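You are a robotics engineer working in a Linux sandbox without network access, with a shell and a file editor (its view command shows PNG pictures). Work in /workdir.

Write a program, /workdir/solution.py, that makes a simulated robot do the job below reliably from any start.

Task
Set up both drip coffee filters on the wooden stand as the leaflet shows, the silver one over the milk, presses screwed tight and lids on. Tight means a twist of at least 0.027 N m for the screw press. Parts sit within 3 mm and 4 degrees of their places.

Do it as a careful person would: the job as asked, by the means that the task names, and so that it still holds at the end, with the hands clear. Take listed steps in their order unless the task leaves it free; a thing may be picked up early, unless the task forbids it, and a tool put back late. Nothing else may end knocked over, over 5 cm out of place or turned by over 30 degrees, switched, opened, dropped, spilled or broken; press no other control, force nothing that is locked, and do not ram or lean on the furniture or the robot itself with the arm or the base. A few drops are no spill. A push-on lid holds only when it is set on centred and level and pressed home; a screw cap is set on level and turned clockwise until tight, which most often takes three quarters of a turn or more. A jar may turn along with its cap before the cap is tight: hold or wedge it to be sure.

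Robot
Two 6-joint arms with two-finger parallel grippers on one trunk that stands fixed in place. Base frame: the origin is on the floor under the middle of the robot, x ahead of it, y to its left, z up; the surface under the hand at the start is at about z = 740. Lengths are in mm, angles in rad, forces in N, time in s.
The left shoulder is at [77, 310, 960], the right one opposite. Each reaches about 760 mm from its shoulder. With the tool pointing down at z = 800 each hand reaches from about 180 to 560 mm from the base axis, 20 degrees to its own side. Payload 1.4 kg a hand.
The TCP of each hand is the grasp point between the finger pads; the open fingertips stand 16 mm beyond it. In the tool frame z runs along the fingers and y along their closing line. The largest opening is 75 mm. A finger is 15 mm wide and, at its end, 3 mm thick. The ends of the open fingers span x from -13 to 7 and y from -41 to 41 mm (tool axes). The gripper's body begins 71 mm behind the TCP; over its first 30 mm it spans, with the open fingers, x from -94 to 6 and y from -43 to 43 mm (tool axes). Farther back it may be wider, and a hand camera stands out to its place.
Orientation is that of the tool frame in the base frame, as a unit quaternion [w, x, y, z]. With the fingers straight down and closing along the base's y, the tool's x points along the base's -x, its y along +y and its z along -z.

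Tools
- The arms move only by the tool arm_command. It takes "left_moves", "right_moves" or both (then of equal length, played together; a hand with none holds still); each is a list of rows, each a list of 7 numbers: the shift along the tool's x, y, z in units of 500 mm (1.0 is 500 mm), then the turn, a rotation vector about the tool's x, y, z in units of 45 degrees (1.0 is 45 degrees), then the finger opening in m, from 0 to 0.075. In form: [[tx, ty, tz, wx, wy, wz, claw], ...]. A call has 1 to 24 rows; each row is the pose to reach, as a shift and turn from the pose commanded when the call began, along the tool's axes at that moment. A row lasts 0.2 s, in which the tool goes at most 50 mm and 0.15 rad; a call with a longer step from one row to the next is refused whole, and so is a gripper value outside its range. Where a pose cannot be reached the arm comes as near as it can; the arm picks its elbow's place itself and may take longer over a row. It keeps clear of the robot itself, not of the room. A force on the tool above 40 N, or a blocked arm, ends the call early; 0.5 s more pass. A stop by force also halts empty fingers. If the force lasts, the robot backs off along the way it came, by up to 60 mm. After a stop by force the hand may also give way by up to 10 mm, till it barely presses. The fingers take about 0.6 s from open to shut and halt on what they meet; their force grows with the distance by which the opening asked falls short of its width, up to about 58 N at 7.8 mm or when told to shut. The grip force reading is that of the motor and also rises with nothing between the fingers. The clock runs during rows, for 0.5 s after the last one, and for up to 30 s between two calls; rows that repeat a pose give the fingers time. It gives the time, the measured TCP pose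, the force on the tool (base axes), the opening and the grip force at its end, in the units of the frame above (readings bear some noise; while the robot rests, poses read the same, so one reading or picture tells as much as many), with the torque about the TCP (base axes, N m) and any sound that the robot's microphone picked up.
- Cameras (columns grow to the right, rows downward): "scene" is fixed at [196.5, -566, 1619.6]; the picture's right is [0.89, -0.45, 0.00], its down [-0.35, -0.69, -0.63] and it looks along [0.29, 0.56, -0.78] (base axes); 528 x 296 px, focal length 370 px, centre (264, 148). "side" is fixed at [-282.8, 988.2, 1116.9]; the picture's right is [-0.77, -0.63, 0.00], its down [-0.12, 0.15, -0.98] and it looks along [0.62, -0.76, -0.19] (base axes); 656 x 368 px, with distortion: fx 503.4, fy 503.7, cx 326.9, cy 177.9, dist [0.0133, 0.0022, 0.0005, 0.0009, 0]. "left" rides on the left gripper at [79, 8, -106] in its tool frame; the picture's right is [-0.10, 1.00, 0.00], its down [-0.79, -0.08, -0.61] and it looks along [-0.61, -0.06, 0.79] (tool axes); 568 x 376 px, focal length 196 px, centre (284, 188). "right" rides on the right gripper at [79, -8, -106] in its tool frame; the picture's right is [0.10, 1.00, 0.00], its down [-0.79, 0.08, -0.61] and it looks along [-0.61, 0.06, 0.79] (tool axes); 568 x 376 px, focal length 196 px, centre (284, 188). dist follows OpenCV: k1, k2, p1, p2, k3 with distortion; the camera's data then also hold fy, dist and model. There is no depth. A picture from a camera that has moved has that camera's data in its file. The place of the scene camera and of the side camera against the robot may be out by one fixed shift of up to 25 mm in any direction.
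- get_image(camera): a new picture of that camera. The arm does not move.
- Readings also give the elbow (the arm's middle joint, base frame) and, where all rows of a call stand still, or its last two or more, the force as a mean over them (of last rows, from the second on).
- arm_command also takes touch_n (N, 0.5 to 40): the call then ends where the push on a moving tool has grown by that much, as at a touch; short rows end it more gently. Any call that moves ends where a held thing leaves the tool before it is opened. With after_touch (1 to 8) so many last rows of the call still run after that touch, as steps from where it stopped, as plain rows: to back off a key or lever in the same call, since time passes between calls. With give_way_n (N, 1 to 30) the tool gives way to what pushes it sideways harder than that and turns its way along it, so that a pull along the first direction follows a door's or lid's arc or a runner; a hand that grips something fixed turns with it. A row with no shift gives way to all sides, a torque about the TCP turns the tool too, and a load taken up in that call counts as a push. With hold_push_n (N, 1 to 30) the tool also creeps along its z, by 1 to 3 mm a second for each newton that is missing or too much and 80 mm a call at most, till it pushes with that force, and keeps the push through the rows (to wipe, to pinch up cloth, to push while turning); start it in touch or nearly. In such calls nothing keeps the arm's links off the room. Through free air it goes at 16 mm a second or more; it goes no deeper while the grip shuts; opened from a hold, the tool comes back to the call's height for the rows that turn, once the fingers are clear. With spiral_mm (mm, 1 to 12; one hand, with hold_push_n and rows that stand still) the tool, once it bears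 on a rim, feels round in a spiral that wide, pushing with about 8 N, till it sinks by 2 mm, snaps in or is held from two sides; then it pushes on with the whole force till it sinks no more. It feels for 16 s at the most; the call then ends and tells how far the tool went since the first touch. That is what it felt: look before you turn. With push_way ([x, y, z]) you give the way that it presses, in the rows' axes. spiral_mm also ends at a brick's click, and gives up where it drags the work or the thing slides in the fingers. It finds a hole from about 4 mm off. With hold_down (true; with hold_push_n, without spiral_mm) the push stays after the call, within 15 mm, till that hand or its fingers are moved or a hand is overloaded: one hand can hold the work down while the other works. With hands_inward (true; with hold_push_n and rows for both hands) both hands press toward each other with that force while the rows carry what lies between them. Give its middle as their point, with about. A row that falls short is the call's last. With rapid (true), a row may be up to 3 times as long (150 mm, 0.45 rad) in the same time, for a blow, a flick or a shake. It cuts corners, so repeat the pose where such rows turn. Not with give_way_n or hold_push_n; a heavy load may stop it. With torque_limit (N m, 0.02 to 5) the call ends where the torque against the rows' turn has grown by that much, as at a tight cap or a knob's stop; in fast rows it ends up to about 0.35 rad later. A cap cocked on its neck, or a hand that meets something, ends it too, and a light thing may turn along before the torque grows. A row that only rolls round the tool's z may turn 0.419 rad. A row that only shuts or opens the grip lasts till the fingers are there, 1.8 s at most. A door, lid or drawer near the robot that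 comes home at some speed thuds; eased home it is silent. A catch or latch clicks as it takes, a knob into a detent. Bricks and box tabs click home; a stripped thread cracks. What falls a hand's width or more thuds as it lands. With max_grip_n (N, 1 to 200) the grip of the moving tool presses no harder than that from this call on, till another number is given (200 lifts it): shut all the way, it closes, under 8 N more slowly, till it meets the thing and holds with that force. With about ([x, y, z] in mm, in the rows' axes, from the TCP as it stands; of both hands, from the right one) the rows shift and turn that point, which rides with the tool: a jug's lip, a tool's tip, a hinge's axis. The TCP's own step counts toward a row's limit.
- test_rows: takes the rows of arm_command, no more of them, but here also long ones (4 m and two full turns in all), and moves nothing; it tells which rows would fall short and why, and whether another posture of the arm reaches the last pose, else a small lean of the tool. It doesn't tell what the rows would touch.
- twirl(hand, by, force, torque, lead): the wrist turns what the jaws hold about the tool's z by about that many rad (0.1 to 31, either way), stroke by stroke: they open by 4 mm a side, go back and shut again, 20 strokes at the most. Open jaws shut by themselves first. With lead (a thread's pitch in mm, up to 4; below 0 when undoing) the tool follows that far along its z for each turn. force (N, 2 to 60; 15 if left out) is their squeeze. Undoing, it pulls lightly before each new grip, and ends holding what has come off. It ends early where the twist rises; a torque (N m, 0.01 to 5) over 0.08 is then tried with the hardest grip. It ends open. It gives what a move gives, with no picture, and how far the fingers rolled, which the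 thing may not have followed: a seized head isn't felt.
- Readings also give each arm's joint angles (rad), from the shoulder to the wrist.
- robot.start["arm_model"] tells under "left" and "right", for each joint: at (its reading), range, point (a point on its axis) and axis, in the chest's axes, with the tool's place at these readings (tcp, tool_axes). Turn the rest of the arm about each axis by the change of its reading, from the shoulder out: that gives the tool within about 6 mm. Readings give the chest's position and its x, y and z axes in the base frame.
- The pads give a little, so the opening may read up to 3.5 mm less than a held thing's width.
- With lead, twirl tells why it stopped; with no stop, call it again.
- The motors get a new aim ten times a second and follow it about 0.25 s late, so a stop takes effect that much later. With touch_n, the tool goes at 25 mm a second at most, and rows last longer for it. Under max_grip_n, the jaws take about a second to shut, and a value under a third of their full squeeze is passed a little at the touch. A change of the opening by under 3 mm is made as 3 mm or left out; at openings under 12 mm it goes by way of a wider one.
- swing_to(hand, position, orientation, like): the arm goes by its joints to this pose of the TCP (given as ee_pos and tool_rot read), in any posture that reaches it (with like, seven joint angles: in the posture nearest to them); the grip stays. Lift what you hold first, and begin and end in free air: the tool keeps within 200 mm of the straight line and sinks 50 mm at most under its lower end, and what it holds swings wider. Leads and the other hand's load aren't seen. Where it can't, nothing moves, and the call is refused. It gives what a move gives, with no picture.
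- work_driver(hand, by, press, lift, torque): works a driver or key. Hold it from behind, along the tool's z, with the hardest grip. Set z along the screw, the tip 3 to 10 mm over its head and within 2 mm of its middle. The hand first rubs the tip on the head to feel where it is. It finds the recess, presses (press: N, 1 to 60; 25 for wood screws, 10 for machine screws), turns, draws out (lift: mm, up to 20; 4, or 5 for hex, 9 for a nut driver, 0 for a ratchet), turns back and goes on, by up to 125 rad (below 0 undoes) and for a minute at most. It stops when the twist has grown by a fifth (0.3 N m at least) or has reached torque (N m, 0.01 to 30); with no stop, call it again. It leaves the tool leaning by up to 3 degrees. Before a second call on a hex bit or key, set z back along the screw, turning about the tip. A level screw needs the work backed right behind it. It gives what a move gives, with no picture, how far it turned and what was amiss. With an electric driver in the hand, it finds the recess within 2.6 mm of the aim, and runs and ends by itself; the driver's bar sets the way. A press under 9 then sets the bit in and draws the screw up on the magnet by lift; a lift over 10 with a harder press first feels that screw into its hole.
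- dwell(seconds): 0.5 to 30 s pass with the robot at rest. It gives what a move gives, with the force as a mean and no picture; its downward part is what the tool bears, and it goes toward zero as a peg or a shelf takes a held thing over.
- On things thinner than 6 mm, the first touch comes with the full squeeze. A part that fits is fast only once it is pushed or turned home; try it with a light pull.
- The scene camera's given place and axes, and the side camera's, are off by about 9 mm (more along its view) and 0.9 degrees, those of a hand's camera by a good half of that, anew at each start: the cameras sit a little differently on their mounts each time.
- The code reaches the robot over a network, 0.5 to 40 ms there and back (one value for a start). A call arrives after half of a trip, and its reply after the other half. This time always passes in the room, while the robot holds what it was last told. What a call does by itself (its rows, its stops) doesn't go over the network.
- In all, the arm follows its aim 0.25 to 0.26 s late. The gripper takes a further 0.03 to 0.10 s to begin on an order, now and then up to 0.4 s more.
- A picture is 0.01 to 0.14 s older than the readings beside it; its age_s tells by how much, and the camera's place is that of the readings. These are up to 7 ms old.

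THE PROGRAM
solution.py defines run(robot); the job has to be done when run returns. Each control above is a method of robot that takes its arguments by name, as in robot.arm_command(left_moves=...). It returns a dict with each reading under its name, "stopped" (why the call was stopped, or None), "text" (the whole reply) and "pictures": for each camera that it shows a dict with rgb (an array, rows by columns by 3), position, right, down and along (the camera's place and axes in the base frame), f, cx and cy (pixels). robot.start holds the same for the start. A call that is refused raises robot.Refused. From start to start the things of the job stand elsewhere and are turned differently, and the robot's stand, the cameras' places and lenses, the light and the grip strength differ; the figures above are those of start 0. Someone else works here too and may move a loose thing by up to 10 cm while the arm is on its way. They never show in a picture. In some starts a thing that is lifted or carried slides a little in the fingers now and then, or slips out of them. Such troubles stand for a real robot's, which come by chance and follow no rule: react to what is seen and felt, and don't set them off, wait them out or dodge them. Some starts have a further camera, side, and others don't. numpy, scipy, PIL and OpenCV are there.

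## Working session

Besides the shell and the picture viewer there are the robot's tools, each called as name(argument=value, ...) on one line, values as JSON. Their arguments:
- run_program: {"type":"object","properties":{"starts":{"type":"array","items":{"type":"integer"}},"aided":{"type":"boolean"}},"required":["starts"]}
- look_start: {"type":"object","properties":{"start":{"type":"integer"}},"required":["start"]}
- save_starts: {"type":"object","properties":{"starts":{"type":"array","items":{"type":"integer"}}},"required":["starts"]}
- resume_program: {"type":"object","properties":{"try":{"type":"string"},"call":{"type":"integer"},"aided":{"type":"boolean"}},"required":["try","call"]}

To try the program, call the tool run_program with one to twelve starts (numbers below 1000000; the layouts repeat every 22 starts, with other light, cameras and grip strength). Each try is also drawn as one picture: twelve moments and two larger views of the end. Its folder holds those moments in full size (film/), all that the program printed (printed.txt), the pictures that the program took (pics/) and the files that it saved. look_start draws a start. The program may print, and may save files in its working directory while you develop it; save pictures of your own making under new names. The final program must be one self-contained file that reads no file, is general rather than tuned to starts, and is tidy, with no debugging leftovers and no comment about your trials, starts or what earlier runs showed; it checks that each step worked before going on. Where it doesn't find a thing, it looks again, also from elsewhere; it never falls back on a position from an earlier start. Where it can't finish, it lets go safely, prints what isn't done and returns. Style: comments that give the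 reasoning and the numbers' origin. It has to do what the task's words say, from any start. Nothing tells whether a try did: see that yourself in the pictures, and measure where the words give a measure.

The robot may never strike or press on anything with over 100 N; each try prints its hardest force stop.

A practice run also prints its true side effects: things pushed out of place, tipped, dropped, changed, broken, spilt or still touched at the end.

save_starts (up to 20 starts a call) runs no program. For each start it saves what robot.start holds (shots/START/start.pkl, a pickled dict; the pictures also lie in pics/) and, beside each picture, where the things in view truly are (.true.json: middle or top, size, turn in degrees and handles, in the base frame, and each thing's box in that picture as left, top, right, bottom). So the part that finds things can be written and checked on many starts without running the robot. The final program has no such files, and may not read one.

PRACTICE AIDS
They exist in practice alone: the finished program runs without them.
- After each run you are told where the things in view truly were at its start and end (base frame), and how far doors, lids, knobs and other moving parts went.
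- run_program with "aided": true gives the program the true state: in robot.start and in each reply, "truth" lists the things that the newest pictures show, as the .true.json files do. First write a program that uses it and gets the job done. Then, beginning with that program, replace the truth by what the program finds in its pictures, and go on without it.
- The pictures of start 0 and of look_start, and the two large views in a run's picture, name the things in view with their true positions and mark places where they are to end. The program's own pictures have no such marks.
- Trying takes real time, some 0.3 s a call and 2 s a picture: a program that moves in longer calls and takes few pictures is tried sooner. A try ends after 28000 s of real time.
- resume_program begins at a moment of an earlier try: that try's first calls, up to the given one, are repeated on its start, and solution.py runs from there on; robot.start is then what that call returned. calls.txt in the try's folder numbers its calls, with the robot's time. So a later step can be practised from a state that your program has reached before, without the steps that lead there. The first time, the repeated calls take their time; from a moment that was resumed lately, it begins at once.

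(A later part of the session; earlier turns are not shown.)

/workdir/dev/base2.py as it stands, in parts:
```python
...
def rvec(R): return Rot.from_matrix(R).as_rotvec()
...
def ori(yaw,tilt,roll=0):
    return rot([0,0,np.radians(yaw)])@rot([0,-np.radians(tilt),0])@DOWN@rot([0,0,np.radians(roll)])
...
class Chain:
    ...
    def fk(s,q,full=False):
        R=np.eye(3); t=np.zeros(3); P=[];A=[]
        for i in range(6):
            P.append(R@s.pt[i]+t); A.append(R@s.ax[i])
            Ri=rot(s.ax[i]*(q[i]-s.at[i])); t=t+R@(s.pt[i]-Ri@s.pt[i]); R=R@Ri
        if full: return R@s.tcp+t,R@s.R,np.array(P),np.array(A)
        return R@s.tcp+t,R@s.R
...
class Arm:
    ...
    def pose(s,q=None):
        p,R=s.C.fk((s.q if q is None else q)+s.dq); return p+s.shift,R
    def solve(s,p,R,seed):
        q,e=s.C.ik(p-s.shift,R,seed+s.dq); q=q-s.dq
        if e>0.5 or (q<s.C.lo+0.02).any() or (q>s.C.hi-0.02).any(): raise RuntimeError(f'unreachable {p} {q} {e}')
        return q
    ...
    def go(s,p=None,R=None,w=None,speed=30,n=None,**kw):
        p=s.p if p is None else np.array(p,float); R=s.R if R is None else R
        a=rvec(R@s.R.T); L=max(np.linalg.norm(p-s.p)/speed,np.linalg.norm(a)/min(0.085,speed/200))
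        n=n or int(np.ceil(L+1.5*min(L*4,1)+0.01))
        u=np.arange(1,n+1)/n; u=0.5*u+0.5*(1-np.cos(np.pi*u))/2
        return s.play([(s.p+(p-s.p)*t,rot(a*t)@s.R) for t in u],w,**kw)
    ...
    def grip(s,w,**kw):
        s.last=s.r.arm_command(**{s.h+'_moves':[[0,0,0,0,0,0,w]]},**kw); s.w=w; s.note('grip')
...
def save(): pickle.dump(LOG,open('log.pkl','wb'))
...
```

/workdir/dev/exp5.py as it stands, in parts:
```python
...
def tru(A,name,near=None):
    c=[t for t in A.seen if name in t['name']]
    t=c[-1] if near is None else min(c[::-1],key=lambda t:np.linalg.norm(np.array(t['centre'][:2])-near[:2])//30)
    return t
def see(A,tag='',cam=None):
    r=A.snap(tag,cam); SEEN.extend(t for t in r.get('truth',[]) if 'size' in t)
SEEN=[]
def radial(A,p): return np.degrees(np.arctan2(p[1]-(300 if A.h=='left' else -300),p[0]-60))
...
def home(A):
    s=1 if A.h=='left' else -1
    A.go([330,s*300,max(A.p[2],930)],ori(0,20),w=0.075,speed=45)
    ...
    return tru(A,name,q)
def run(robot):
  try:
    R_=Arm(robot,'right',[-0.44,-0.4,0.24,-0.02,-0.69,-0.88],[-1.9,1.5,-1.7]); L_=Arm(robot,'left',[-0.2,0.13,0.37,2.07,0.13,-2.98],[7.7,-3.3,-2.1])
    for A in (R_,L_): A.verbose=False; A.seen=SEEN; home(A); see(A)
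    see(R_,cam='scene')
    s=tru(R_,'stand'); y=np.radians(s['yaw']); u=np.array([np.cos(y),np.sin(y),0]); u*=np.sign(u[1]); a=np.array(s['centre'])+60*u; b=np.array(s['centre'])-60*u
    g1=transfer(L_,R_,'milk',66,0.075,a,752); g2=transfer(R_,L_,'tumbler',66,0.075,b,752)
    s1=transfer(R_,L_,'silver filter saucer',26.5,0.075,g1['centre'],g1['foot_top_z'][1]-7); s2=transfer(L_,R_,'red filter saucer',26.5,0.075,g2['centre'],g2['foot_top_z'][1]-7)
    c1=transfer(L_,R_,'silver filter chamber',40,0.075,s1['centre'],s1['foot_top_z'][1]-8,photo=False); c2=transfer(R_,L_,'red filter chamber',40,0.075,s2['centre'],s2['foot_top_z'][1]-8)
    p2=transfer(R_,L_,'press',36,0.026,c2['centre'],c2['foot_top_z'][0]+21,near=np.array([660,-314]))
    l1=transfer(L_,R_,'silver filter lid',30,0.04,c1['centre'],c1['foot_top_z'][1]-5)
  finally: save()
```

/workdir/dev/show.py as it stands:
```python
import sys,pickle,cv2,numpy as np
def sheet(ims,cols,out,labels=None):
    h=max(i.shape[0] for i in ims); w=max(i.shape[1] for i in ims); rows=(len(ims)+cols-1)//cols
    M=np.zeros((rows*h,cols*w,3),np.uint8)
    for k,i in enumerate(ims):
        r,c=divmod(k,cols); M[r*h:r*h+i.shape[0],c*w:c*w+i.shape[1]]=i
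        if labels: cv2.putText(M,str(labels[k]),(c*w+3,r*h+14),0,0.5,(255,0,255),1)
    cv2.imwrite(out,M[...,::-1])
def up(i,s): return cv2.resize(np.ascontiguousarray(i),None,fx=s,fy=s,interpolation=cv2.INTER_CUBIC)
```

run_program(starts=[0], aided=true)

```text
start 0: the program crashed; ended at 99 s after 77 calls; force stops 0; side effects: ph saucer0 is still touched; picture: runs/013_start0/film.png
truly, at the start (base frame, mm): wooden coffee stand middle [475.0, -27.0, 750.0], turned 171.0 degrees; glass of condensed milk middle [628.0, 272.0, 789.0], turned -165.0 degrees; silver filter saucer middle [542.0, -183.0, 756.0], turned 147.0 degrees; silver filter chamber middle [620.0, 400.0, 774.0], turned 61.0 degrees; silver filter lid middle [460.0, 390.0, 760.0], turned -117.0 degrees; empty coffee tumbler middle [649.0, -217.0, 789.0], turned -23.0 degrees; red filter saucer middle [490.0, 215.0, 756.0], turned -79.0 degrees; red filter chamber middle [571.0, -356.0, 774.0], turned 41.0 degrees; red filter lid middle [475.0, -347.0, 760.0], turned -55.0 degrees; screw press middle [666.0, 190.0, 764.0], turned -105.0 degrees; screw press middle [668.0, -314.0, 764.0], turned -29.0 degrees; coffee glass board middle [552.0, 293.0, 744.0], turned -79.0 degrees; blue washing trug middle [585.0, -567.0, 782.0], turned 180.0 degrees; yellow t-shirt middle [594.0, -570.0, 777.0], its own corners (two of the hem, then the upper outer ends) [[590.0, -491.0, 746.0], [598.0, -563.0, 746.0], [496.0, -619.0, 746.0], [671.0, -516.0, 746.0]], the middle of its top edge [571.0, -654.0, 750.0], 21% lying open; drip filter board middle [572.0, -312.0, 744.0], turned -90.0 degrees
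truly, at the end (base frame, mm): wooden coffee stand middle [475.0, -27.0, 750.0], turned 171.0 degrees; glass of condensed milk middle [415.0, -17.0, 792.0], turned 153.0 degrees; silver filter saucer middle [404.0, -5.0, 937.0], turned 176.0 degrees; silver filter chamber middle [620.0, 400.0, 774.0], turned 61.0 degrees; silver filter lid middle [460.0, 390.0, 760.0], turned -117.0 degrees; empty coffee tumbler middle [534.0, -36.0, 799.0], turned -7.0 degrees; red filter saucer middle [490.0, 215.0, 756.0], turned -79.0 degrees; red filter chamber middle [571.0, -356.0, 774.0], turned 41.0 degrees; red filter lid middle [475.0, -347.0, 760.0], turned -55.0 degrees; screw press middle [666.0, 190.0, 764.0], turned -105.0 degrees; screw press middle [668.0, -314.0, 764.0], turned -29.0 degrees; coffee glass board middle [552.0, 293.0, 744.0], turned -79.0 degrees; drip filter board middle [572.0, -312.0, 744.0], turned -90.0 degrees
milk tilt 22
  grip 55.8 [-1.8  1.3 -6.4]
  held off [  2.9   2.3 -64.1] 0
    31.1 [('ensed milk', [417.0, -17.0, 808.0], 0, [767.0, 849.0])] err [1.1 1.  0.5] F [-0.9, 1.2, -1.6] w 55.5
    32.6 [('ensed milk', [416.0, -18.0, 792.0], 0, [751.0, 833.0])] err [0.7 0.2 2.1] F [-0.6, 0.5, -0.6] w 55.5
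    36.1 [('ensed milk', [415.0, -17.0, 792.0], 0, [751.0, 833.0])] err [ 4.4 -1.8  3.9] F [0.4, 0.2, -0.8] w 75.0
tumbler tilt 28
  grip 55.5 [ -2.9   0.  -13.6]
  held off [ -14.7  -11.  -104.4] 24
    71.2 [('ee tumbler', [533.0, -37.0, 814.0], 22, [761.0, 866.0])] err [-2.  -0.7 -4.8] F [-2.0, -2.2, -1.1] w 54.6
    72.8 [('ee tumbler', [535.0, -36.0, 799.0], 22, [746.0, 851.0])] err [ 0.5  1.  -0.2] F [-0.3, -0.6, 2.3] w 54.6
    76.3 [('ee tumbler', [534.0, -36.0, 799.0], 22, [746.0, 851.0])] err [1.6 0.9 2.3] F [-2.4, -1.0, -1.3] w 74.7
silver filter saucer tilt 10
  grip 58.8 [0.6 1.7 0.8]
Traceback (most recent call last):
  File "solution.py", line 147, in run
    s1=transfer(R_,L_,'silver filter saucer',26.5,0.075,g1['centre'],g1['foot_top_z'][1]-7); s2=transfer(L_,R_,'red filter saucer',26.5,0.075,g2['centre'],g2['foot_top_z'][1]-7)
  File "solution.py", line 131, in transfer
    Q=rot(k*0.6); A.go(X+Q@[0,0,gz],Q@A.R); see(B,'under '+name)
                  ~~~~^^^^^^^^^^^^^^^^^^^^
  File "solution.py", line 75, in go
    return s.play([(s.p+(p-s.p)*t,rot(a*t)@s.R) for t in u],w,**kw)
           ~~~~~~^^^^^^^^^^^^^^^^^^^^^^^^^^^^^^^^^^^^^^^^^^^^^^^^^^
  File "solution.py", line 59, in play
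    seed=q=s.solve(p,R,seed); d=q-qd; mv=abs(d)>0.0009
           ~~~~~~~^^^^^^^^^^
  File "solution.py", line 49, in solve
    if e>0.5 or (q<s.C.lo+0.02).any() or (q>s.C.hi-0.02).any(): raise RuntimeError(f'unreachable {p} {q} {e}')
                                                                ^^^^^^^^^^^^^^^^^^^^^^^^^^^^^^^^^^^^^^^^^^^^^^
RuntimeError: unreachable [406.4  -5.7 953.9] [ 0.6  1.   0.6  1.5  1.2 -0.1] 0.009247345292087433
```

```bash
cd /workdir; python - <<E
import sys; sys.path.insert(0,'dev')
from show import *
L=pickle.load(open('runs/013_start0/log.pkl','rb'))
print([(i,e['tag']) for i,e in enumerate(L)])
for e in L:
    print(e['tag'],e['last']['time_s'],e['pose'][0].round(1),[(t['centre'],t['tilt']) for t in e['reply']['truth'] if 'tumb' in t['name']])
ims=[e['reply']['pictures'][e['cam']]['rgb'] for e in L]
I=(4,6,7,9,14,15,16,17,19,26,28,29)
sheet([ims[i] for i in I],3,'/tmp/a.png',labels=[L[i]['tag'] for i in I])
E
```

```text
[(0, ''), (1, ''), (2, ''), (3, 'pre milk'), (4, 'at milk'), (5, 'held milk'), (6, 'side milk'), (7, 'side milk'), (8, 'over milk'), (9, 'near milk'), (10, 'in milk'), (11, 'left milk'), (12, 'after milk'), (13, 'pre tumbler'), (14, 'at tumbler'), (15, 'held tumbler'), (16, 'side tumbler'), (17, 'side tumbler'), (18, 'under tumbler'), (19, 'over tumbler'), (20, 'near tumbler'), (21, 'in tumbler'), (22, 'left tumbler'), (23, 'after tumbler'), (24, 'pre silver filter saucer'), (25, 'at silver filter saucer'), (26, 'held silver filter saucer'), (27, 'side silver filter saucer'), (28, 'side silver filter saucer')]
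 1.8 [ 329.6 -300.2  960.9] [([649.0, -217.0, 789.0], 0)]
 3.7 [328.8 299.9 958.2] [([649.0, -217.0, 789.0], 0)]
 1.8 [ 329.6 -300.2  960.9] [([649.0, -217.0, 789.0], 0)]
pre milk 6.0 [585.6 274.2 933.6] [([649.0, -217.0, 789.0], 0)]
at milk 9.4 [628.  273.5 813.9] [([649.0, -217.0, 789.0], 0)]
held milk 13.1 [622.1 272.  836.3] [([649.0, -217.0, 789.0], 0)]
side milk 21.6 [366.4 -29.  980.5] [([649.0, -217.0, 789.0], 0)]
side milk 23.5 [356.6 -38.9 963.9] [([649.0, -217.0, 789.0], 0)]
over milk 29.7 [415.1 -18.3 848.1] [([649.0, -217.0, 789.0], 0)]
near milk 31.1 [413.9 -18.9 830.6] [([649.0, -217.0, 789.0], 0)]
in milk 32.6 [413.6 -19.7 814.2] [([649.0, -217.0, 789.0], 0)]
left milk 36.1 [417.9 -21.5 843.2] [([649.0, -217.0, 789.0], 0)]
after milk 37.7 [393.1  -1.1 926. ] [([649.0, -217.0, 789.0], 0)]
pre tumbler 42.9 [ 598.2 -224.2  931.1] [([649.0, -217.0, 789.0], 0)]
at tumbler 46.2 [ 649.3 -216.7  813.4] [([649.0, -217.0, 789.0], 0)]
held tumbler 50.4 [ 648.2 -216.6  843.6] [([646.0, -218.0, 790.0], 1)]
side tumbler 58.8 [368.   29.  983.3] [([399.0, -3.0, 939.0], 0)]
side tumbler 60.6 [357.   38.  964.6] [([399.0, -4.0, 938.0], 0)]
under tumbler 60.6 [357.   38.  964.6] [([409.0, -8.0, 938.0], 33)]
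over tumbler 69.6 [535.7 -32.  855.4] [([521.0, -43.0, 804.0], 24)]
near tumbler 71.2 [547.  -26.1 865.5] [([533.0, -37.0, 814.0], 22)]
in tumbler 72.8 [549.4 -24.4 852.1] [([535.0, -36.0, 799.0], 22)]
left tumbler 76.3 [551.1 -23.5 879.4] [([534.0, -36.0, 799.0], 22)]
after tumbler 77.9 [516.7 -40.6 957.9] [([534.0, -36.0, 799.0], 22)]
pre silver filter saucer 82.5 [ 523.6 -185.8  902.4] [([534.0, -36.0, 799.0], 22)]
at silver filter saucer 85.8 [ 541.9 -181.4  774.8] [([534.0, -36.0, 799.0], 22)]
held silver filter saucer 89.1 [ 542.3 -184.7  802.6] [([534.0, -36.0, 799.0], 22)]
side silver filter saucer 97.2 [364.7  30.5 976. ] [([534.0, -36.0, 799.0], 22)]
side silver filter saucer 99.0 [356.8  36.4 966.4] [([534.0, -36.0, 799.0], 22)]Traceback (most recent call last):
  File "<stdin>", line 9, in <module>
IndexError: list index out of range
```

View /tmp/a.png

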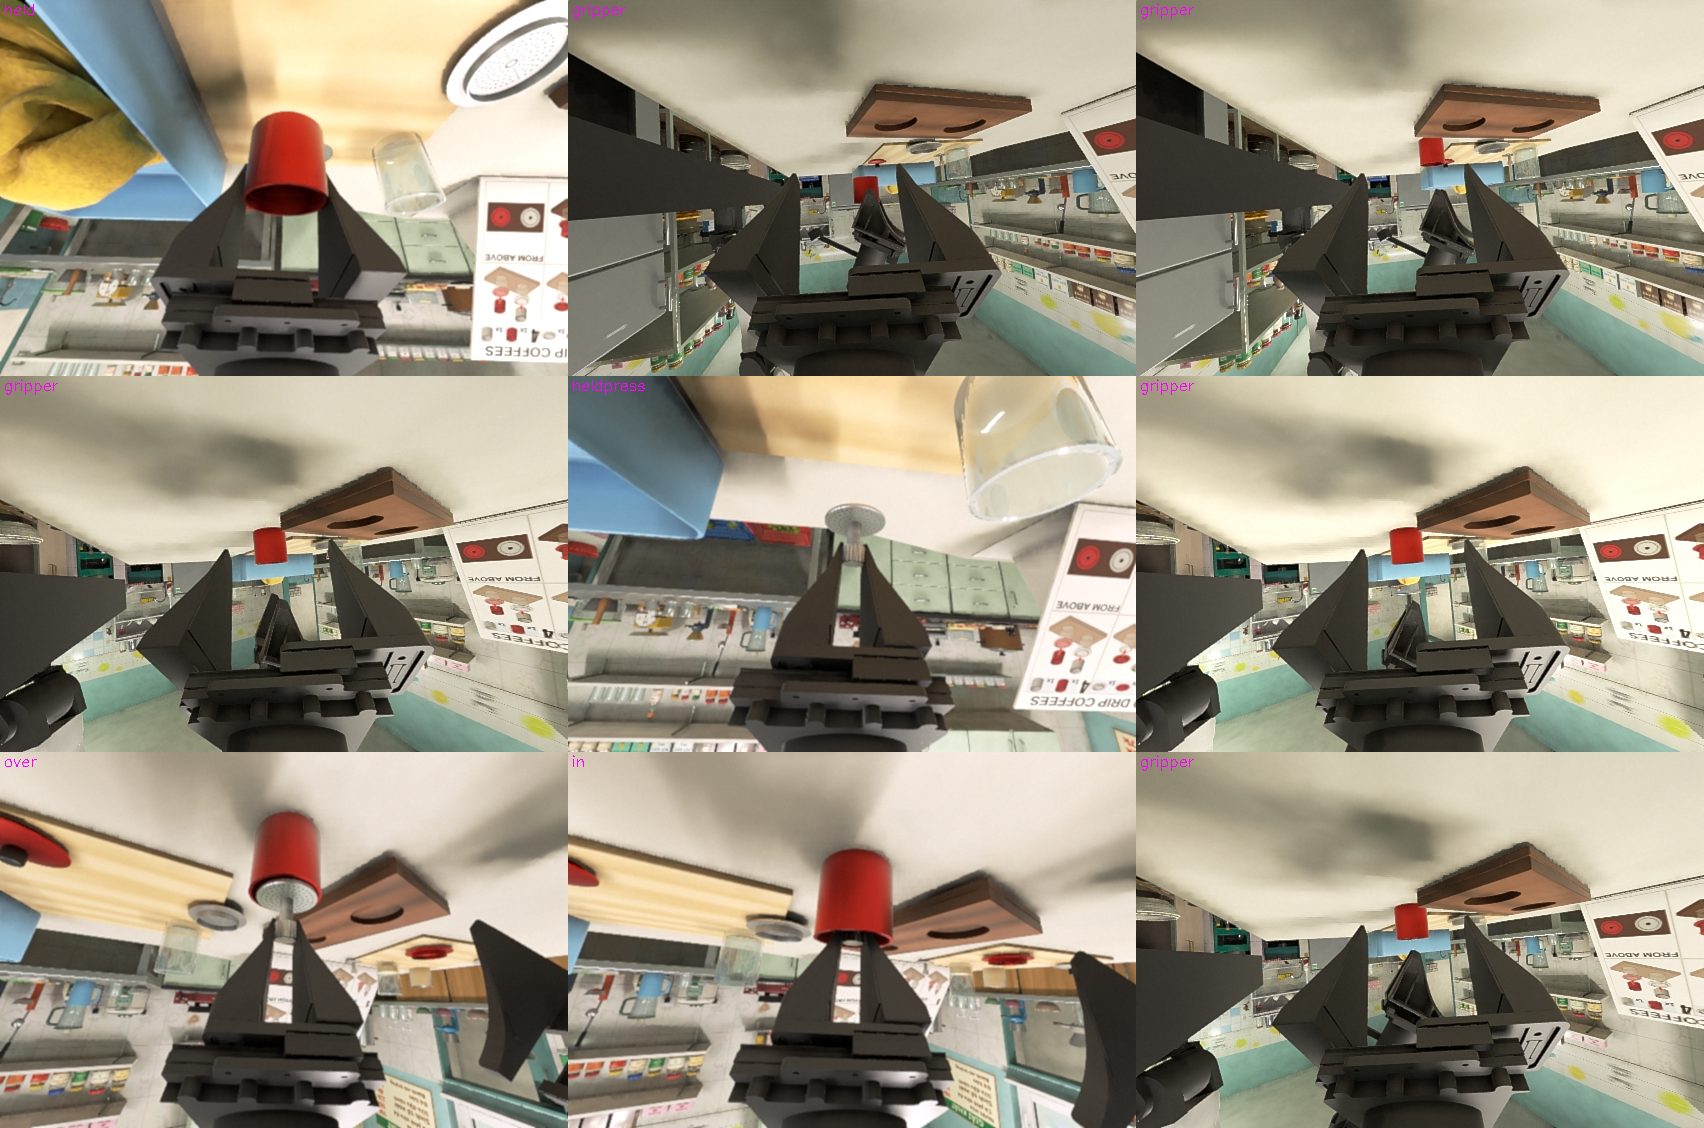

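```bash
cd /workdir; python - <<E
import sys; sys.path.insert(0,'dev')
from show import *
L=pickle.load(open('runs/013_start0/log.pkl','rb'))
ims=[e['reply']['pictures'][e['cam']]['rgb'] for e in L]
I=(4,6,7,9,14,15,16,17,19,26,27,28)
sheet([ims[i] for i in I],3,'/tmp/a.png',labels=[L[i]['tag'] for i in I])
for i in (4,5,6,8,9,14,15,19,25,26): print(L[i]['tag'],{k:v for k,v in L[i]['last'].items() if k.startswith(L[i]['hand']) and ('grip' in k or 'force' in k)}, L[i]['last']['text'].split('chest axes')[1][64:200])
E
sed -n 36,50p runs/013_start0/calls.txt | cut -c1-200
```

```text
at milk {'left_contact_force': [0.6, -0.4, 0.7], 'left_grip_width': 75.0, 'left_gripper_force': 0.1} 
held milk {'left_contact_force': [-4.0, -0.5, -1.5], 'left_grip_width': 55.8, 'left_gripper_force': 9.4} 
side milk {'right_contact_force': [0.3, -0.6, 0.9], 'right_grip_width': 0.0, 'right_gripper_force': 44.2} 
over milk {'left_contact_force': [-0.4, 0.7, -1.6], 'left_grip_width': 55.5, 'left_gripper_force': 7.0} 
near milk {'left_contact_force': [-0.9, 1.2, -1.6], 'left_grip_width': 55.5, 'left_gripper_force': 6.9} 
at tumbler {'right_contact_force': [-1.1, -1.6, 0.6], 'right_grip_width': 75.0, 'right_gripper_force': 0.1} 
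held tumbler {'right_contact_force': [0.1, 0.2, 2.9], 'right_grip_width': 54.6, 'right_gripper_force': 11.5} 
over tumbler {'right_contact_force': [-1.7, -0.1, 0.1], 'right_grip_width': 54.6, 'right_gripper_force': 12.2} 
at silver filter saucer {'right_contact_force': [-1.4, -1.0, 1.6], 'right_grip_width': 74.7, 'right_gripper_force': 0.0} 
held silver filter saucer {'right_contact_force': [-0.4, 0.5, -0.1], 'right_grip_width': 58.8, 'right_gripper_force': 11.9} 
36 44.5 s arm_command
37 46.2 s arm_command
38 46.2 s get_image
39 48.2 s arm_command
40 50.4 s arm_command
41 50.4 s get_image
42 52.2 s arm_command
43 55.1 s arm_command
44 58.8 s arm_command
45 58.8 s get_image
46 60.6 s arm_command
47 60.6 s get_image
48 63.1 s arm_command
49 63.1 s get_image
50 67.3 s arm_command
```

View /tmp/a.png

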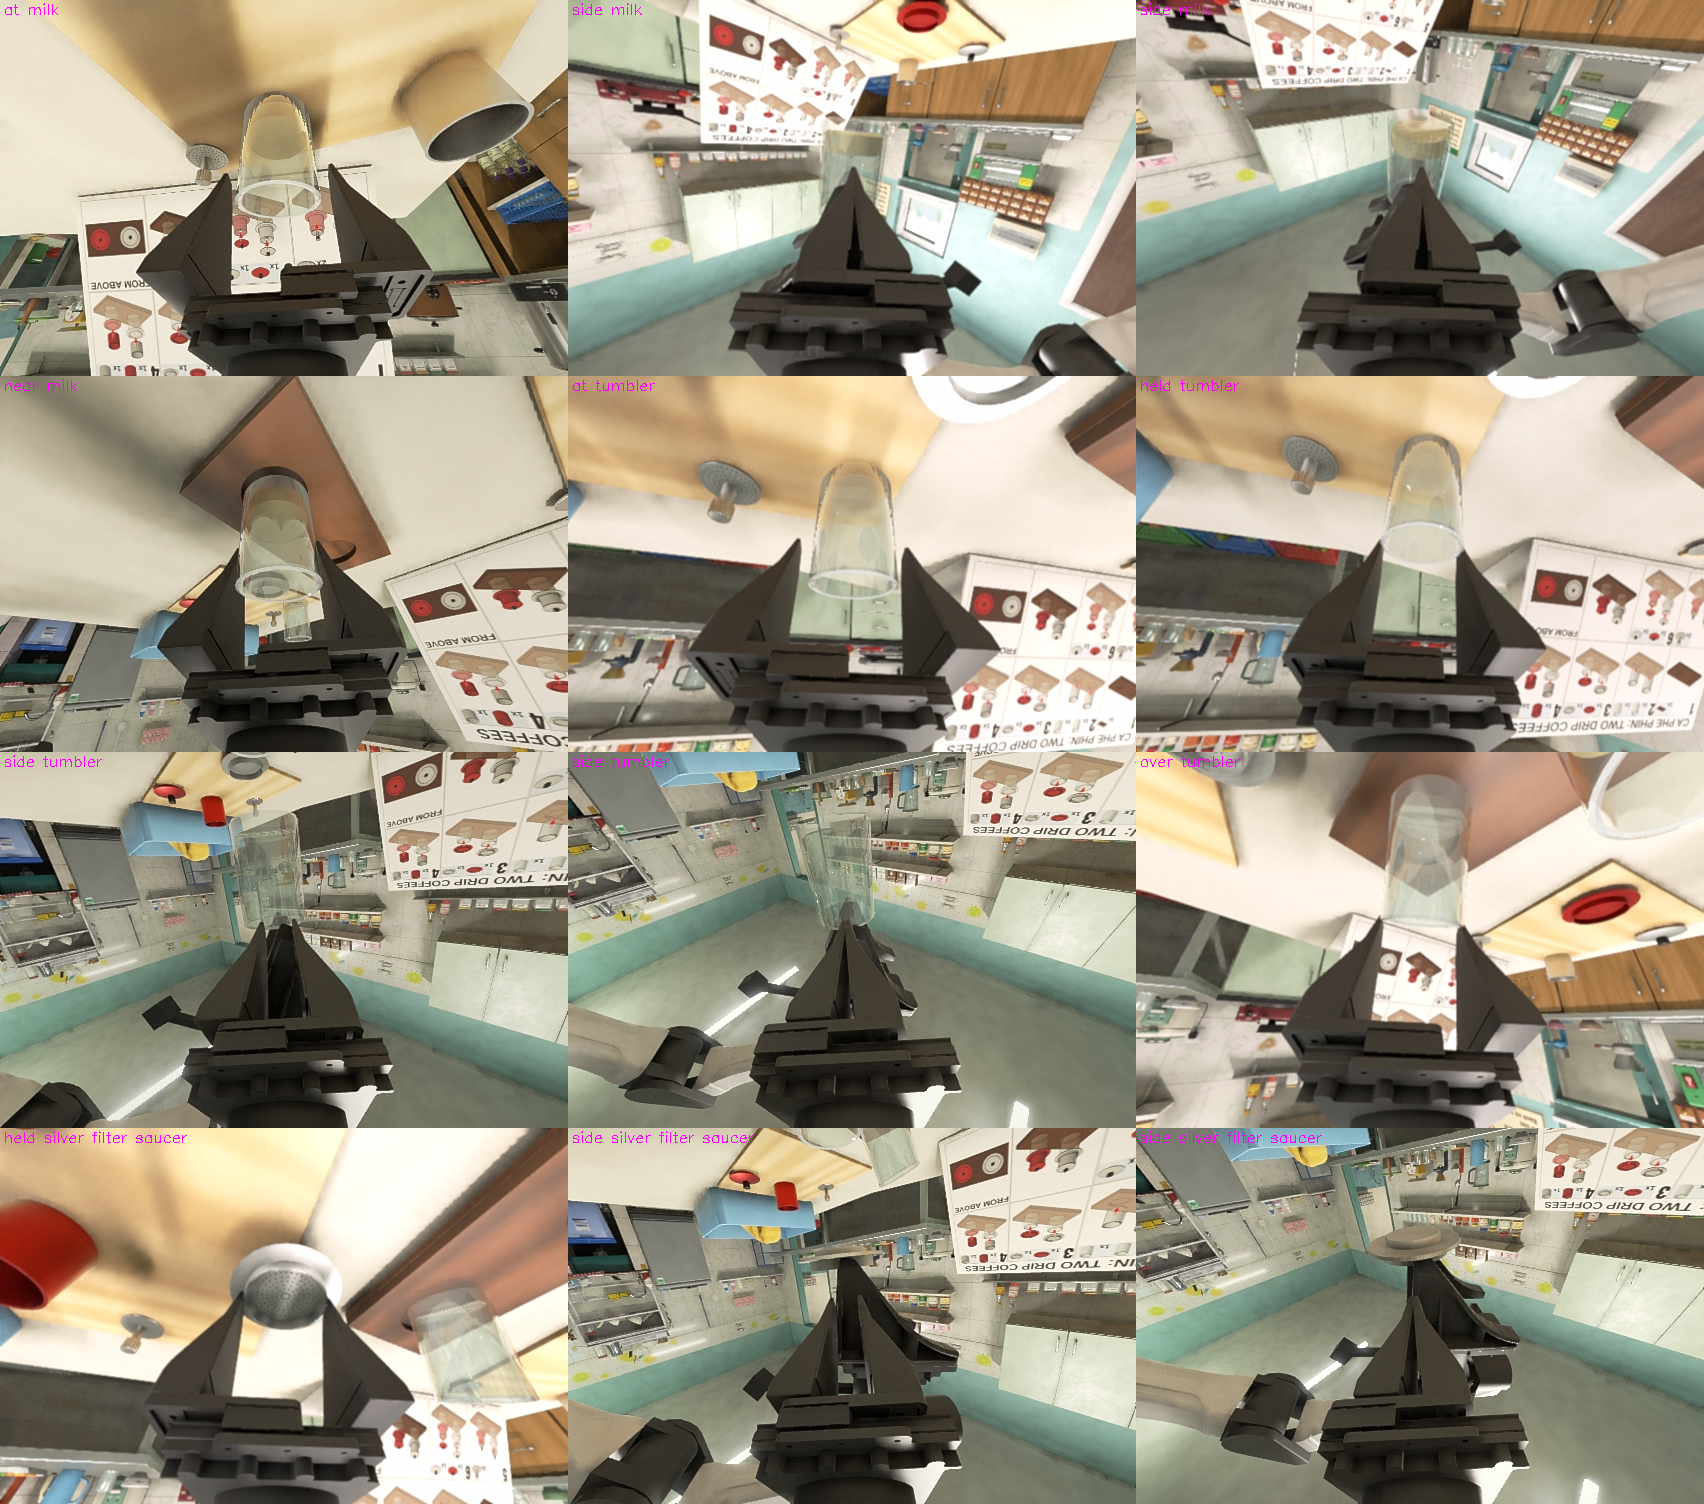

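```bash
cd /workdir; python - <<'E'
s=open('dev/exp5.py').read(); open('dev/lib5.py','w').write(s[:s.index('def run(robot)')])
E
cat > dev/exp6.py <<'E'
def gl(A):
    t=[t for t in A.last['truth'] if 'tumb' in t['name']][0]; p=A.pose()[0]
    print('  t',A.last['time_s'],'tcp',p,'rel',np.array(t['centre'])-p,t['tilt'],'w',A.last['right_grip_width'],A.last['right_gripper_force'],'F',A.last['right_contact_force'],'qc-q',(A.qc-A.q)*1e3)
def run(robot):
  try:
    A=Arm(robot,'right',[-0.44,-0.4,0.24,-0.02,-0.69,-0.88],[-1.9,1.5,-1.7]); A.verbose=False; A.seen=SEEN; home(A); see(A)
    for force in (10,10,25):
        p=np.array([*tru(A,'tumb')['centre'][:2],748.]); R=ori(radial(A,p),30); g=p+[0,0,62]
        A.go(g-R[:,2]*110+[0,0,20],R,w=0.075,speed=45); see(A); p=np.array([*tru(A,'tumb')['centre'][:2],748.]); g=p+[0,0,62]
        A.go(g+[0,0,30]-R[:,2]*10); A.go(g,speed=10); see(A); gl(A)
        for i in range(2): A.last=robot.dwell(seconds=1.5); gl(A)
        A.grip(0,max_grip_n=force); gl(A)
        for i in range(4): A.go(A.p+[0,0,8],speed=8); gl(A)
        A.last=robot.dwell(seconds=3); gl(A); see(A)
        t=tru(A,'tumb'); A.go(A.p-[0,0,t['foot_top_z'][0]-747],speed=8,learn=False); A.grip(0.075); A.go(A.p+[0,0,60])
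  finally: save()
E
cat dev/base2.py dev/lib5.py dev/exp6.py > solution.py
```

```text
(no output)
```

run_program(starts=[0], aided=true)

```text
start 0: the program ran to its end; ended at 74 s after 53 calls; force stops 0; side effects: none; picture: runs/014_start0/film.png
truly, at the start (base frame, mm): wooden coffee stand middle [475.0, -27.0, 750.0], turned 171.0 degrees; glass of condensed milk middle [628.0, 272.0, 789.0], turned -165.0 degrees; silver filter saucer middle [542.0, -183.0, 756.0], turned 147.0 degrees; silver filter chamber middle [620.0, 400.0, 774.0], turned 61.0 degrees; silver filter lid middle [460.0, 390.0, 760.0], turned -117.0 degrees; empty coffee tumbler middle [649.0, -217.0, 789.0], turned -23.0 degrees; red filter saucer middle [490.0, 215.0, 756.0], turned -79.0 degrees; red filter chamber middle [571.0, -356.0, 774.0], turned 41.0 degrees; red filter lid middle [475.0, -347.0, 760.0], turned -55.0 degrees; screw press middle [666.0, 190.0, 764.0], turned -105.0 degrees; screw press middle [668.0, -314.0, 764.0], turned -29.0 degrees; coffee glass board middle [552.0, 293.0, 744.0], turned -79.0 degrees; blue washing trug middle [585.0, -567.0, 782.0], turned 180.0 degrees; yellow t-shirt middle [594.0, -570.0, 777.0], its own corners (two of the hem, then the upper outer ends) [[590.0, -491.0, 746.0], [598.0, -563.0, 746.0], [496.0, -619.0, 746.0], [671.0, -516.0, 746.0]], the middle of its top edge [571.0, -654.0, 750.0], 21% lying open; drip filter board middle [572.0, -312.0, 744.0], turned -90.0 degrees
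truly, at the end (base frame, mm): wooden coffee stand middle [475.0, -27.0, 750.0], turned 171.0 degrees; glass of condensed milk middle [628.0, 272.0, 789.0], turned -165.0 degrees; silver filter saucer middle [542.0, -183.0, 756.0], turned 147.0 degrees; silver filter chamber middle [620.0, 400.0, 774.0], turned 61.0 degrees; silver filter lid middle [460.0, 390.0, 760.0], turned -117.0 degrees; empty coffee tumbler middle [648.0, -220.0, 789.0], turned -25.0 degrees; red filter saucer middle [490.0, 215.0, 756.0], turned -79.0 degrees; red filter chamber middle [571.0, -356.0, 774.0], turned 41.0 degrees; red filter lid middle [475.0, -347.0, 760.0], turned -55.0 degrees; screw press middle [666.0, 190.0, 764.0], turned -105.0 degrees; screw press middle [668.0, -314.0, 764.0], turned -29.0 degrees; drip filter board middle [572.0, -312.0, 744.0], turned -90.0 degrees; yellow t-shirt middle [594.0, -570.0, 777.0], its own corners (two of the hem, then the upper outer ends) [[590.0, -491.0, 746.0], [598.0, -563.0, 746.0], [496.0, -619.0, 746.0], [671.0, -516.0, 746.0]], the middle of its top edge [571.0, -654.0, 750.0], 21% lying open; blue washing trug middle [585.0, -567.0, 782.0], turned 180.0 degrees; coffee glass board middle [552.0, 293.0, 744.0], turned -79.0 degrees; drip coffee leaflet middle [818.0, 166.0, 873.0], turned -90.0 degrees
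4.9 10.3 F [-1.0, -1.1, -1.0] qc-q [ -2.    0.5  -6.5 -11.8  -3.4   3.6]
  t 31.0 tcp [ 650.4 -218.1  808.3] rel [ -0.4   0.1 -19.3] 0 w 74.7 0.1 F [-3.8, -0.2, -0.4] qc-q [-0.1  9.5  8.  -9.2 -2.6 -1.7]
  t 33.1 tcp [ 650.3 -216.9  808.3] rel [ -0.3  -1.1 -19.3] 0 w 74.7 0.1 F [-1.3, -0.2, 0.2] qc-q [-2.1  9.5  8.  -9.2 -2.6 -1.7]
  t 35.1 tcp [ 650.3 -216.9  808.3] rel [ -0.3  -1.1 -19.3] 0 w 74.7 0.1 F [-0.7, 0.0, 0.8] qc-q [-2.1  9.5  8.  -9.2 -2.6 -1.7]
  t 37.8 tcp [ 650.6 -217.8  804.6] rel [ -0.6  -0.2 -15.6] 0 w 54.9 12.1 F [-1.0, 0.2, 1.4] qc-q [ -0.1  -2.5  18.  -11.2  -0.6  -0.7]
  t 39.0 tcp [ 647.7 -217.   814.2] rel [ -1.7  -3.  -18.2] 1 w 54.9 12.2 F [3.3, 0.3, -1.5] qc-q [  1.3 -25.3  -3.2  -7.5   3.8  -3.7]
  t 40.1 tcp [ 645.9 -218.6  817.4] rel [ -1.9  -1.4 -17.4] 1 w 54.9 12.3 F [0.3, 0.3, -2.2] qc-q [ -2.7 -25.5 -24.    1.2   1.8   5.2]
  t 41.3 tcp [ 650.5 -218.2  839.2] rel [ -0.5   0.2 -16.2] 1 w 54.9 11.9 F [-2.8, 0.0, -0.9] qc-q [ -0.7 -26.5  11.1 -22.4  -1.6  -2.5]
  t 42.5 tcp [ 649.1 -216.3  838.7] rel [ -1.1  -3.7 -16.7] 0 w 54.9 11.8 F [-1.1, 0.4, -1.5] qc-q [ -1.   -2.6  -1.5 -11.7  -0.5   2.5]
  t 46.0 tcp [ 649.1 -216.3  838.7] rel [ -1.1  -3.7 -16.7] 0 w 54.9 12.2 F [-0.9, -0.1, -0.7] qc-q [ -1.   -2.6  -1.5 -11.7  -0.5   2.5]
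  t 54.8 tcp [ 647.5 -218.6  810.3] rel [  0.5  -0.4 -21.3] 0 w 75.0 0.1 F [0.3, 0.1, 1.6] qc-q [ -2.3  25.9 -19.6   7.8  -3.2   1.8]
  t 56.8 tcp [ 647.5 -218.6  810.3] rel [  0.5  -0.4 -21.3] 0 w 75.0 0.0 F [0.3, -0.4, 0.4] qc-q [ -2.3  25.9 -19.6   7.8  -3.2   1.8]
  t 58.9 tcp [ 647.6 -219.2  810.3] rel [  0.4   0.2 -21.3] 0 w 75.0 0.1 F [-0.2, -0.4, 0.2] qc-q [ -1.3  25.9 -19.6   7.8  -3.2   1.8]
  t 60.6 tcp [ 648.8 -218.7  805.9] rel [ -0.8  -0.3 -16.9] 0 w 54.9 20.8 F [2.1, 1.1, 0.8] qc-q [-1.3 10.9 -7.6  9.8 -1.2  1.8]
  t 61.8 tcp [ 646.9 -220.4  816.1] rel [ -0.9  -0.6 -18.1] 1 w 54.9 20.4 F [1.7, 0.2, -1.4] qc-q [ -1.3 -21.7  -1.4  -8.5   1.9  -0.2]
  t 62.9 tcp [ 643.7 -216.6  816.3] rel [ -0.7  -3.4 -16.3] 1 w 54.9 20.7 F [-2.1, 0.2, -1.5] qc-q [ -0.1 -29.5 -13.9  -4.3  -0.5  -4.5]
  t 64.0 tcp [ 645.5 -220.3  830.6] rel [ -0.5  -0.7 -16.6] 1 w 54.9 20.8 F [0.0, -0.2, -0.9] qc-q [ -1.1 -22.4 -23.4  -2.6   5.6   2.5]
  t 65.2 tcp [ 649.6 -218.2  849.5] rel [ -0.6  -1.8 -16.5] 1 w 54.9 21.2 F [-0.9, 0.4, -1.3] qc-q [  2.7 -20.4   3.6 -16.8   3.6   0.5]
  t 68.7 tcp [ 649.6 -218.2  849.5] rel [ -0.6  -1.8 -16.5] 1 w 54.9 20.8 F [1.4, 0.0, -1.0] qc-q [  2.7 -20.4   3.6 -16.8   3.6   0.5]
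```

```bash
cd /workdir; head -12 runs/014_start0/printed.txt; cat runs/013_start0/calls.txt | head -3; ls runs/013_start0; python - <<E
import pickle
st=pickle.load(open('shots/0/start.pkl','rb')); print(st['text']); print(st['arm_model']['right'])
E
```

```text
  t 7.3 tcp [ 648.6 -216.   809.2] rel [  0.4  -1.  -20.2] 0 w 75.0 0.0 F [0.8, -0.3, 0.4] qc-q [ 1.3 20.  -6.6  3.   1.7  2.2]
  t 9.4 tcp [ 648.6 -216.   809.2] rel [  0.4  -1.  -20.2] 0 w 75.0 0.0 F [-0.2, 0.3, 0.3] qc-q [ 1.3 20.  -6.6  3.   1.7  2.2]
  t 11.4 tcp [ 648.6 -216.   809.2] rel [  0.4  -1.  -20.2] 0 w 75.0 0.1 F [0.3, 0.3, 0.2] qc-q [ 1.3 20.  -6.6  3.   1.7  2.2]
  t 14.1 tcp [ 648.  -215.9  806.7] rel [  1.   -2.1 -17.7] 0 w 55.2 11.8 F [-3.4, -0.3, 0.3] qc-q [ 1.3 10.   5.4 -6.   1.7 -0.8]
  t 15.2 tcp [ 644.4 -217.8  812.2] rel [  0.6  -0.2 -18.2] 1 w 55.2 11.8 F [-0.8, -0.2, -1.6] qc-q [ -0.7 -21.2 -10.6  -8.6   0.7  -2.5]
  t 16.4 tcp [ 646.5 -216.2  820.1] rel [  0.5  -1.8 -19.1] 1 w 55.2 12.0 F [1.2, -0.5, -0.5] qc-q [  2.  -23.8 -15.5  -1.8   4.4   2.2]
  t 17.5 tcp [ 647.3 -217.4  830. ] rel [  0.7  -0.6 -18. ] 0 w 54.9 10.1 F [-0.1, 0.2, -1.8] qc-q [ -2.  -22.4 -22.1   1.4  -5.5  -2.1]
  t 18.7 tcp [ 647.9 -216.4  841.3] rel [  1.1  -0.6 -18.3] 1 w 54.9 10.6 F [-1.0, 1.0, -0.8] qc-q [ -2.    0.5  -6.5 -11.8  -3.4   3.6]
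  t 22.2 tcp [ 647.9 -216.4  841.3] rel [  1.1  -0.6 -18.3] 1 w 54.9 10.3 F [-1.0, -1.1, -1.0] qc-q [ -2.    0.5  -6.5 -11.8  -3.4   3.6]
  t 31.0 tcp [ 650.4 -218.1  808.3] rel [ -0.4   0.1 -19.3] 0 w 74.7 0.1 F [-3.8, -0.2, -0.4] qc-q [-0.1  9.5  8.  -9.2 -2.6 -1.7]
  t 33.1 tcp [ 650.3 -216.9  808.3] rel [ -0.3  -1.1 -19.3] 0 w 74.7 0.1 F [-1.3, -0.2, 0.2] qc-q [-2.1  9.5  8.  -9.2 -2.6 -1.7]
  t 35.1 tcp [ 650.3 -216.9  808.3] rel [ -0.3  -1.1 -19.3] 0 w 74.7 0.1 F [-0.7, 0.0, 0.8] qc-q [-2.1  9.5  8.  -9.2 -2.6 -1.7]
1 1.8 s arm_command
2 1.8 s get_image
3 3.7 s arm_command
calls.txt
film
film.png
log.pkl
pics
printed.txt
solution.py
time_s: 0.0
left_ee_pos: [273.8, 445.9, 962.1]
left_tool_rot: [-0.005, -0.001, 1.0, 0.004]
left_contact_force: [-0.1, 0.7, 0.0]
left_wrist_torque: [0.01, -0.01, -0.02]
left_grip_width: 75.0
left_gripper_force: 0.0
left_joint angles: [-0.508, 0.099, 0.0, 1.794, 1.255, 1.583, -0.508]
left_elbow: [99.9, 322.0, 1223.1]
right_ee_pos: [248.8, -481.3, 962.7]
right_tool_rot: [-0.003, 0.002, 1.0, -0.003]
right_contact_force: [0.8, -0.2, -0.2]
right_wrist_torque: [0.0, -0.02, -0.01]
right_grip_width: 75.0
right_gripper_force: 0.0
right_joint angles: [-0.656, 0.091, 0.0, 1.801, 1.25, 1.58, -0.653]
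right_elbow: [94.9, -326.9, 1223.1]
chest position: [0.1, 0.1, 960.1]
chest axes: [[1.0, -0.0004, 0.0], [0.0004, 1.0, 0.0], [0.0, 0.0, 1.0]]
{'at': [-0.65572, 0.09041, 0.0, 1.80118, 1.24983, 1.58005, -0.6524], 'range': [[-2.58309, 3.01942], [-1.53589, 2.05949], [0.0, 0.0], [0.03491, 3.05433], [-1.53589, 1.53589], [0.03491, 3.10669], [-2.05949, 2.05949]], 'point': [[60.0, -300.0, -40.9], [75.9, -312.2, 0.0], [75.9, -312.2, 0.0], [94.8, -326.7, 262.9], [294.0, -480.0, 242.6], [325.3, -504.1, 168.6], [293.8, -480.3, 133.3]], 'axis': [[0.0, 0.0, 1.0], [0.6098, 0.7926, 0.0], [0.0, 0.0, 0.0], [0.6098, 0.7926, 0.0], [0.6098, 0.7926, 0.0], [-0.7926, 0.6098, -0.0002], [-0.0054, -0.0074, -1.0]], 'slides': [False, False, False, False, False, False, False], 'tcp': [249.1, -481.1, 2.6], 'tool_axes': [[-1.0, 0.0034, 0.0054], [0.0034, 1.0, -0.0074], [-0.0054, -0.0074, -1.0]]}
```

```bash
cd /workdir
cat > dev/exp7.py <<'E'
def run(robot):
    AA=[Arm(robot,h) for h in ('left','right')]; D=[]; rng=np.random.default_rng(1)
    def send(qs,tag,w=0.075,**kw):
        mv={}
        for A,Q in zip(AA,qs):
            p0,R0=A.C.fk(A.qc); rows=[]
            for q in Q:
                pc,Rc=A.C.fk(q); rows.append([float(x) for x in (*(R0.T@(pc-p0)/500),*(rvec(R0.T@Rc)/(np.pi/4)),w)])
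            mv[A.h+'_moves']=rows
        r=robot.arm_command(**mv,**kw)
        for A,Q in zip(AA,qs):
            q0=A.q; A.last=r; D.append(dict(h=A.h,tag=tag,qc0=A.qc,qc=Q[-1],q0=q0,q=A.q,n=len(Q),F=r[A.h+'_contact_force'],T=r[A.h+'_wrist_torque'],t=r['time_s'],stop=r['stopped'])); A.qc=Q[-1]
    def ease(n): u=np.arange(1,n+1)/n; return 0.5*u+0.25*(1-np.cos(np.pi*u))
    def to(T,n,tag): send([[A.qc+(t-A.qc)*u for u in ease(n)] for A,t in zip(AA,T)],tag)
    for r,z,tilt in ((330,950,0),(450,930,20),(520,930,45),(570,930,35),(620,930,55)):
        T=[A.solve(np.array([60+r,s*300,z]),ori(0,tilt),A.C.at) for A,s in zip(AA,(1,-1))]
        to(T,12,'go')
        for i in range(10):
            a=rng.choice([-1,1],6)*np.array([20,30,30,30,30,30])*1e-3*rng.uniform(0.6,1.4,6)
            to([t+a for t in T],4,'out'); to(T,5,'back')
        for w in (0.055,0.075): send([[A.qc] for A in AA],'grip',w,max_grip_n=10)
        if r in (450,570):
            for js in ([0,3,4],[1],[2]):
                step=np.zeros(6); step[js]=np.array([1.5,4,3,1.5,1.5,1.5])[js]*1e-3
                for sg in [1]*12+[-1]*20+[1]*8: send([[A.qc+sg*step] for A in AA],'stair%d'%js[0])
    pickle.dump(D,open('id.pkl','wb'))
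E
cat dev/base2.py dev/exp7.py > solution.py
```

```text
(no output)
```

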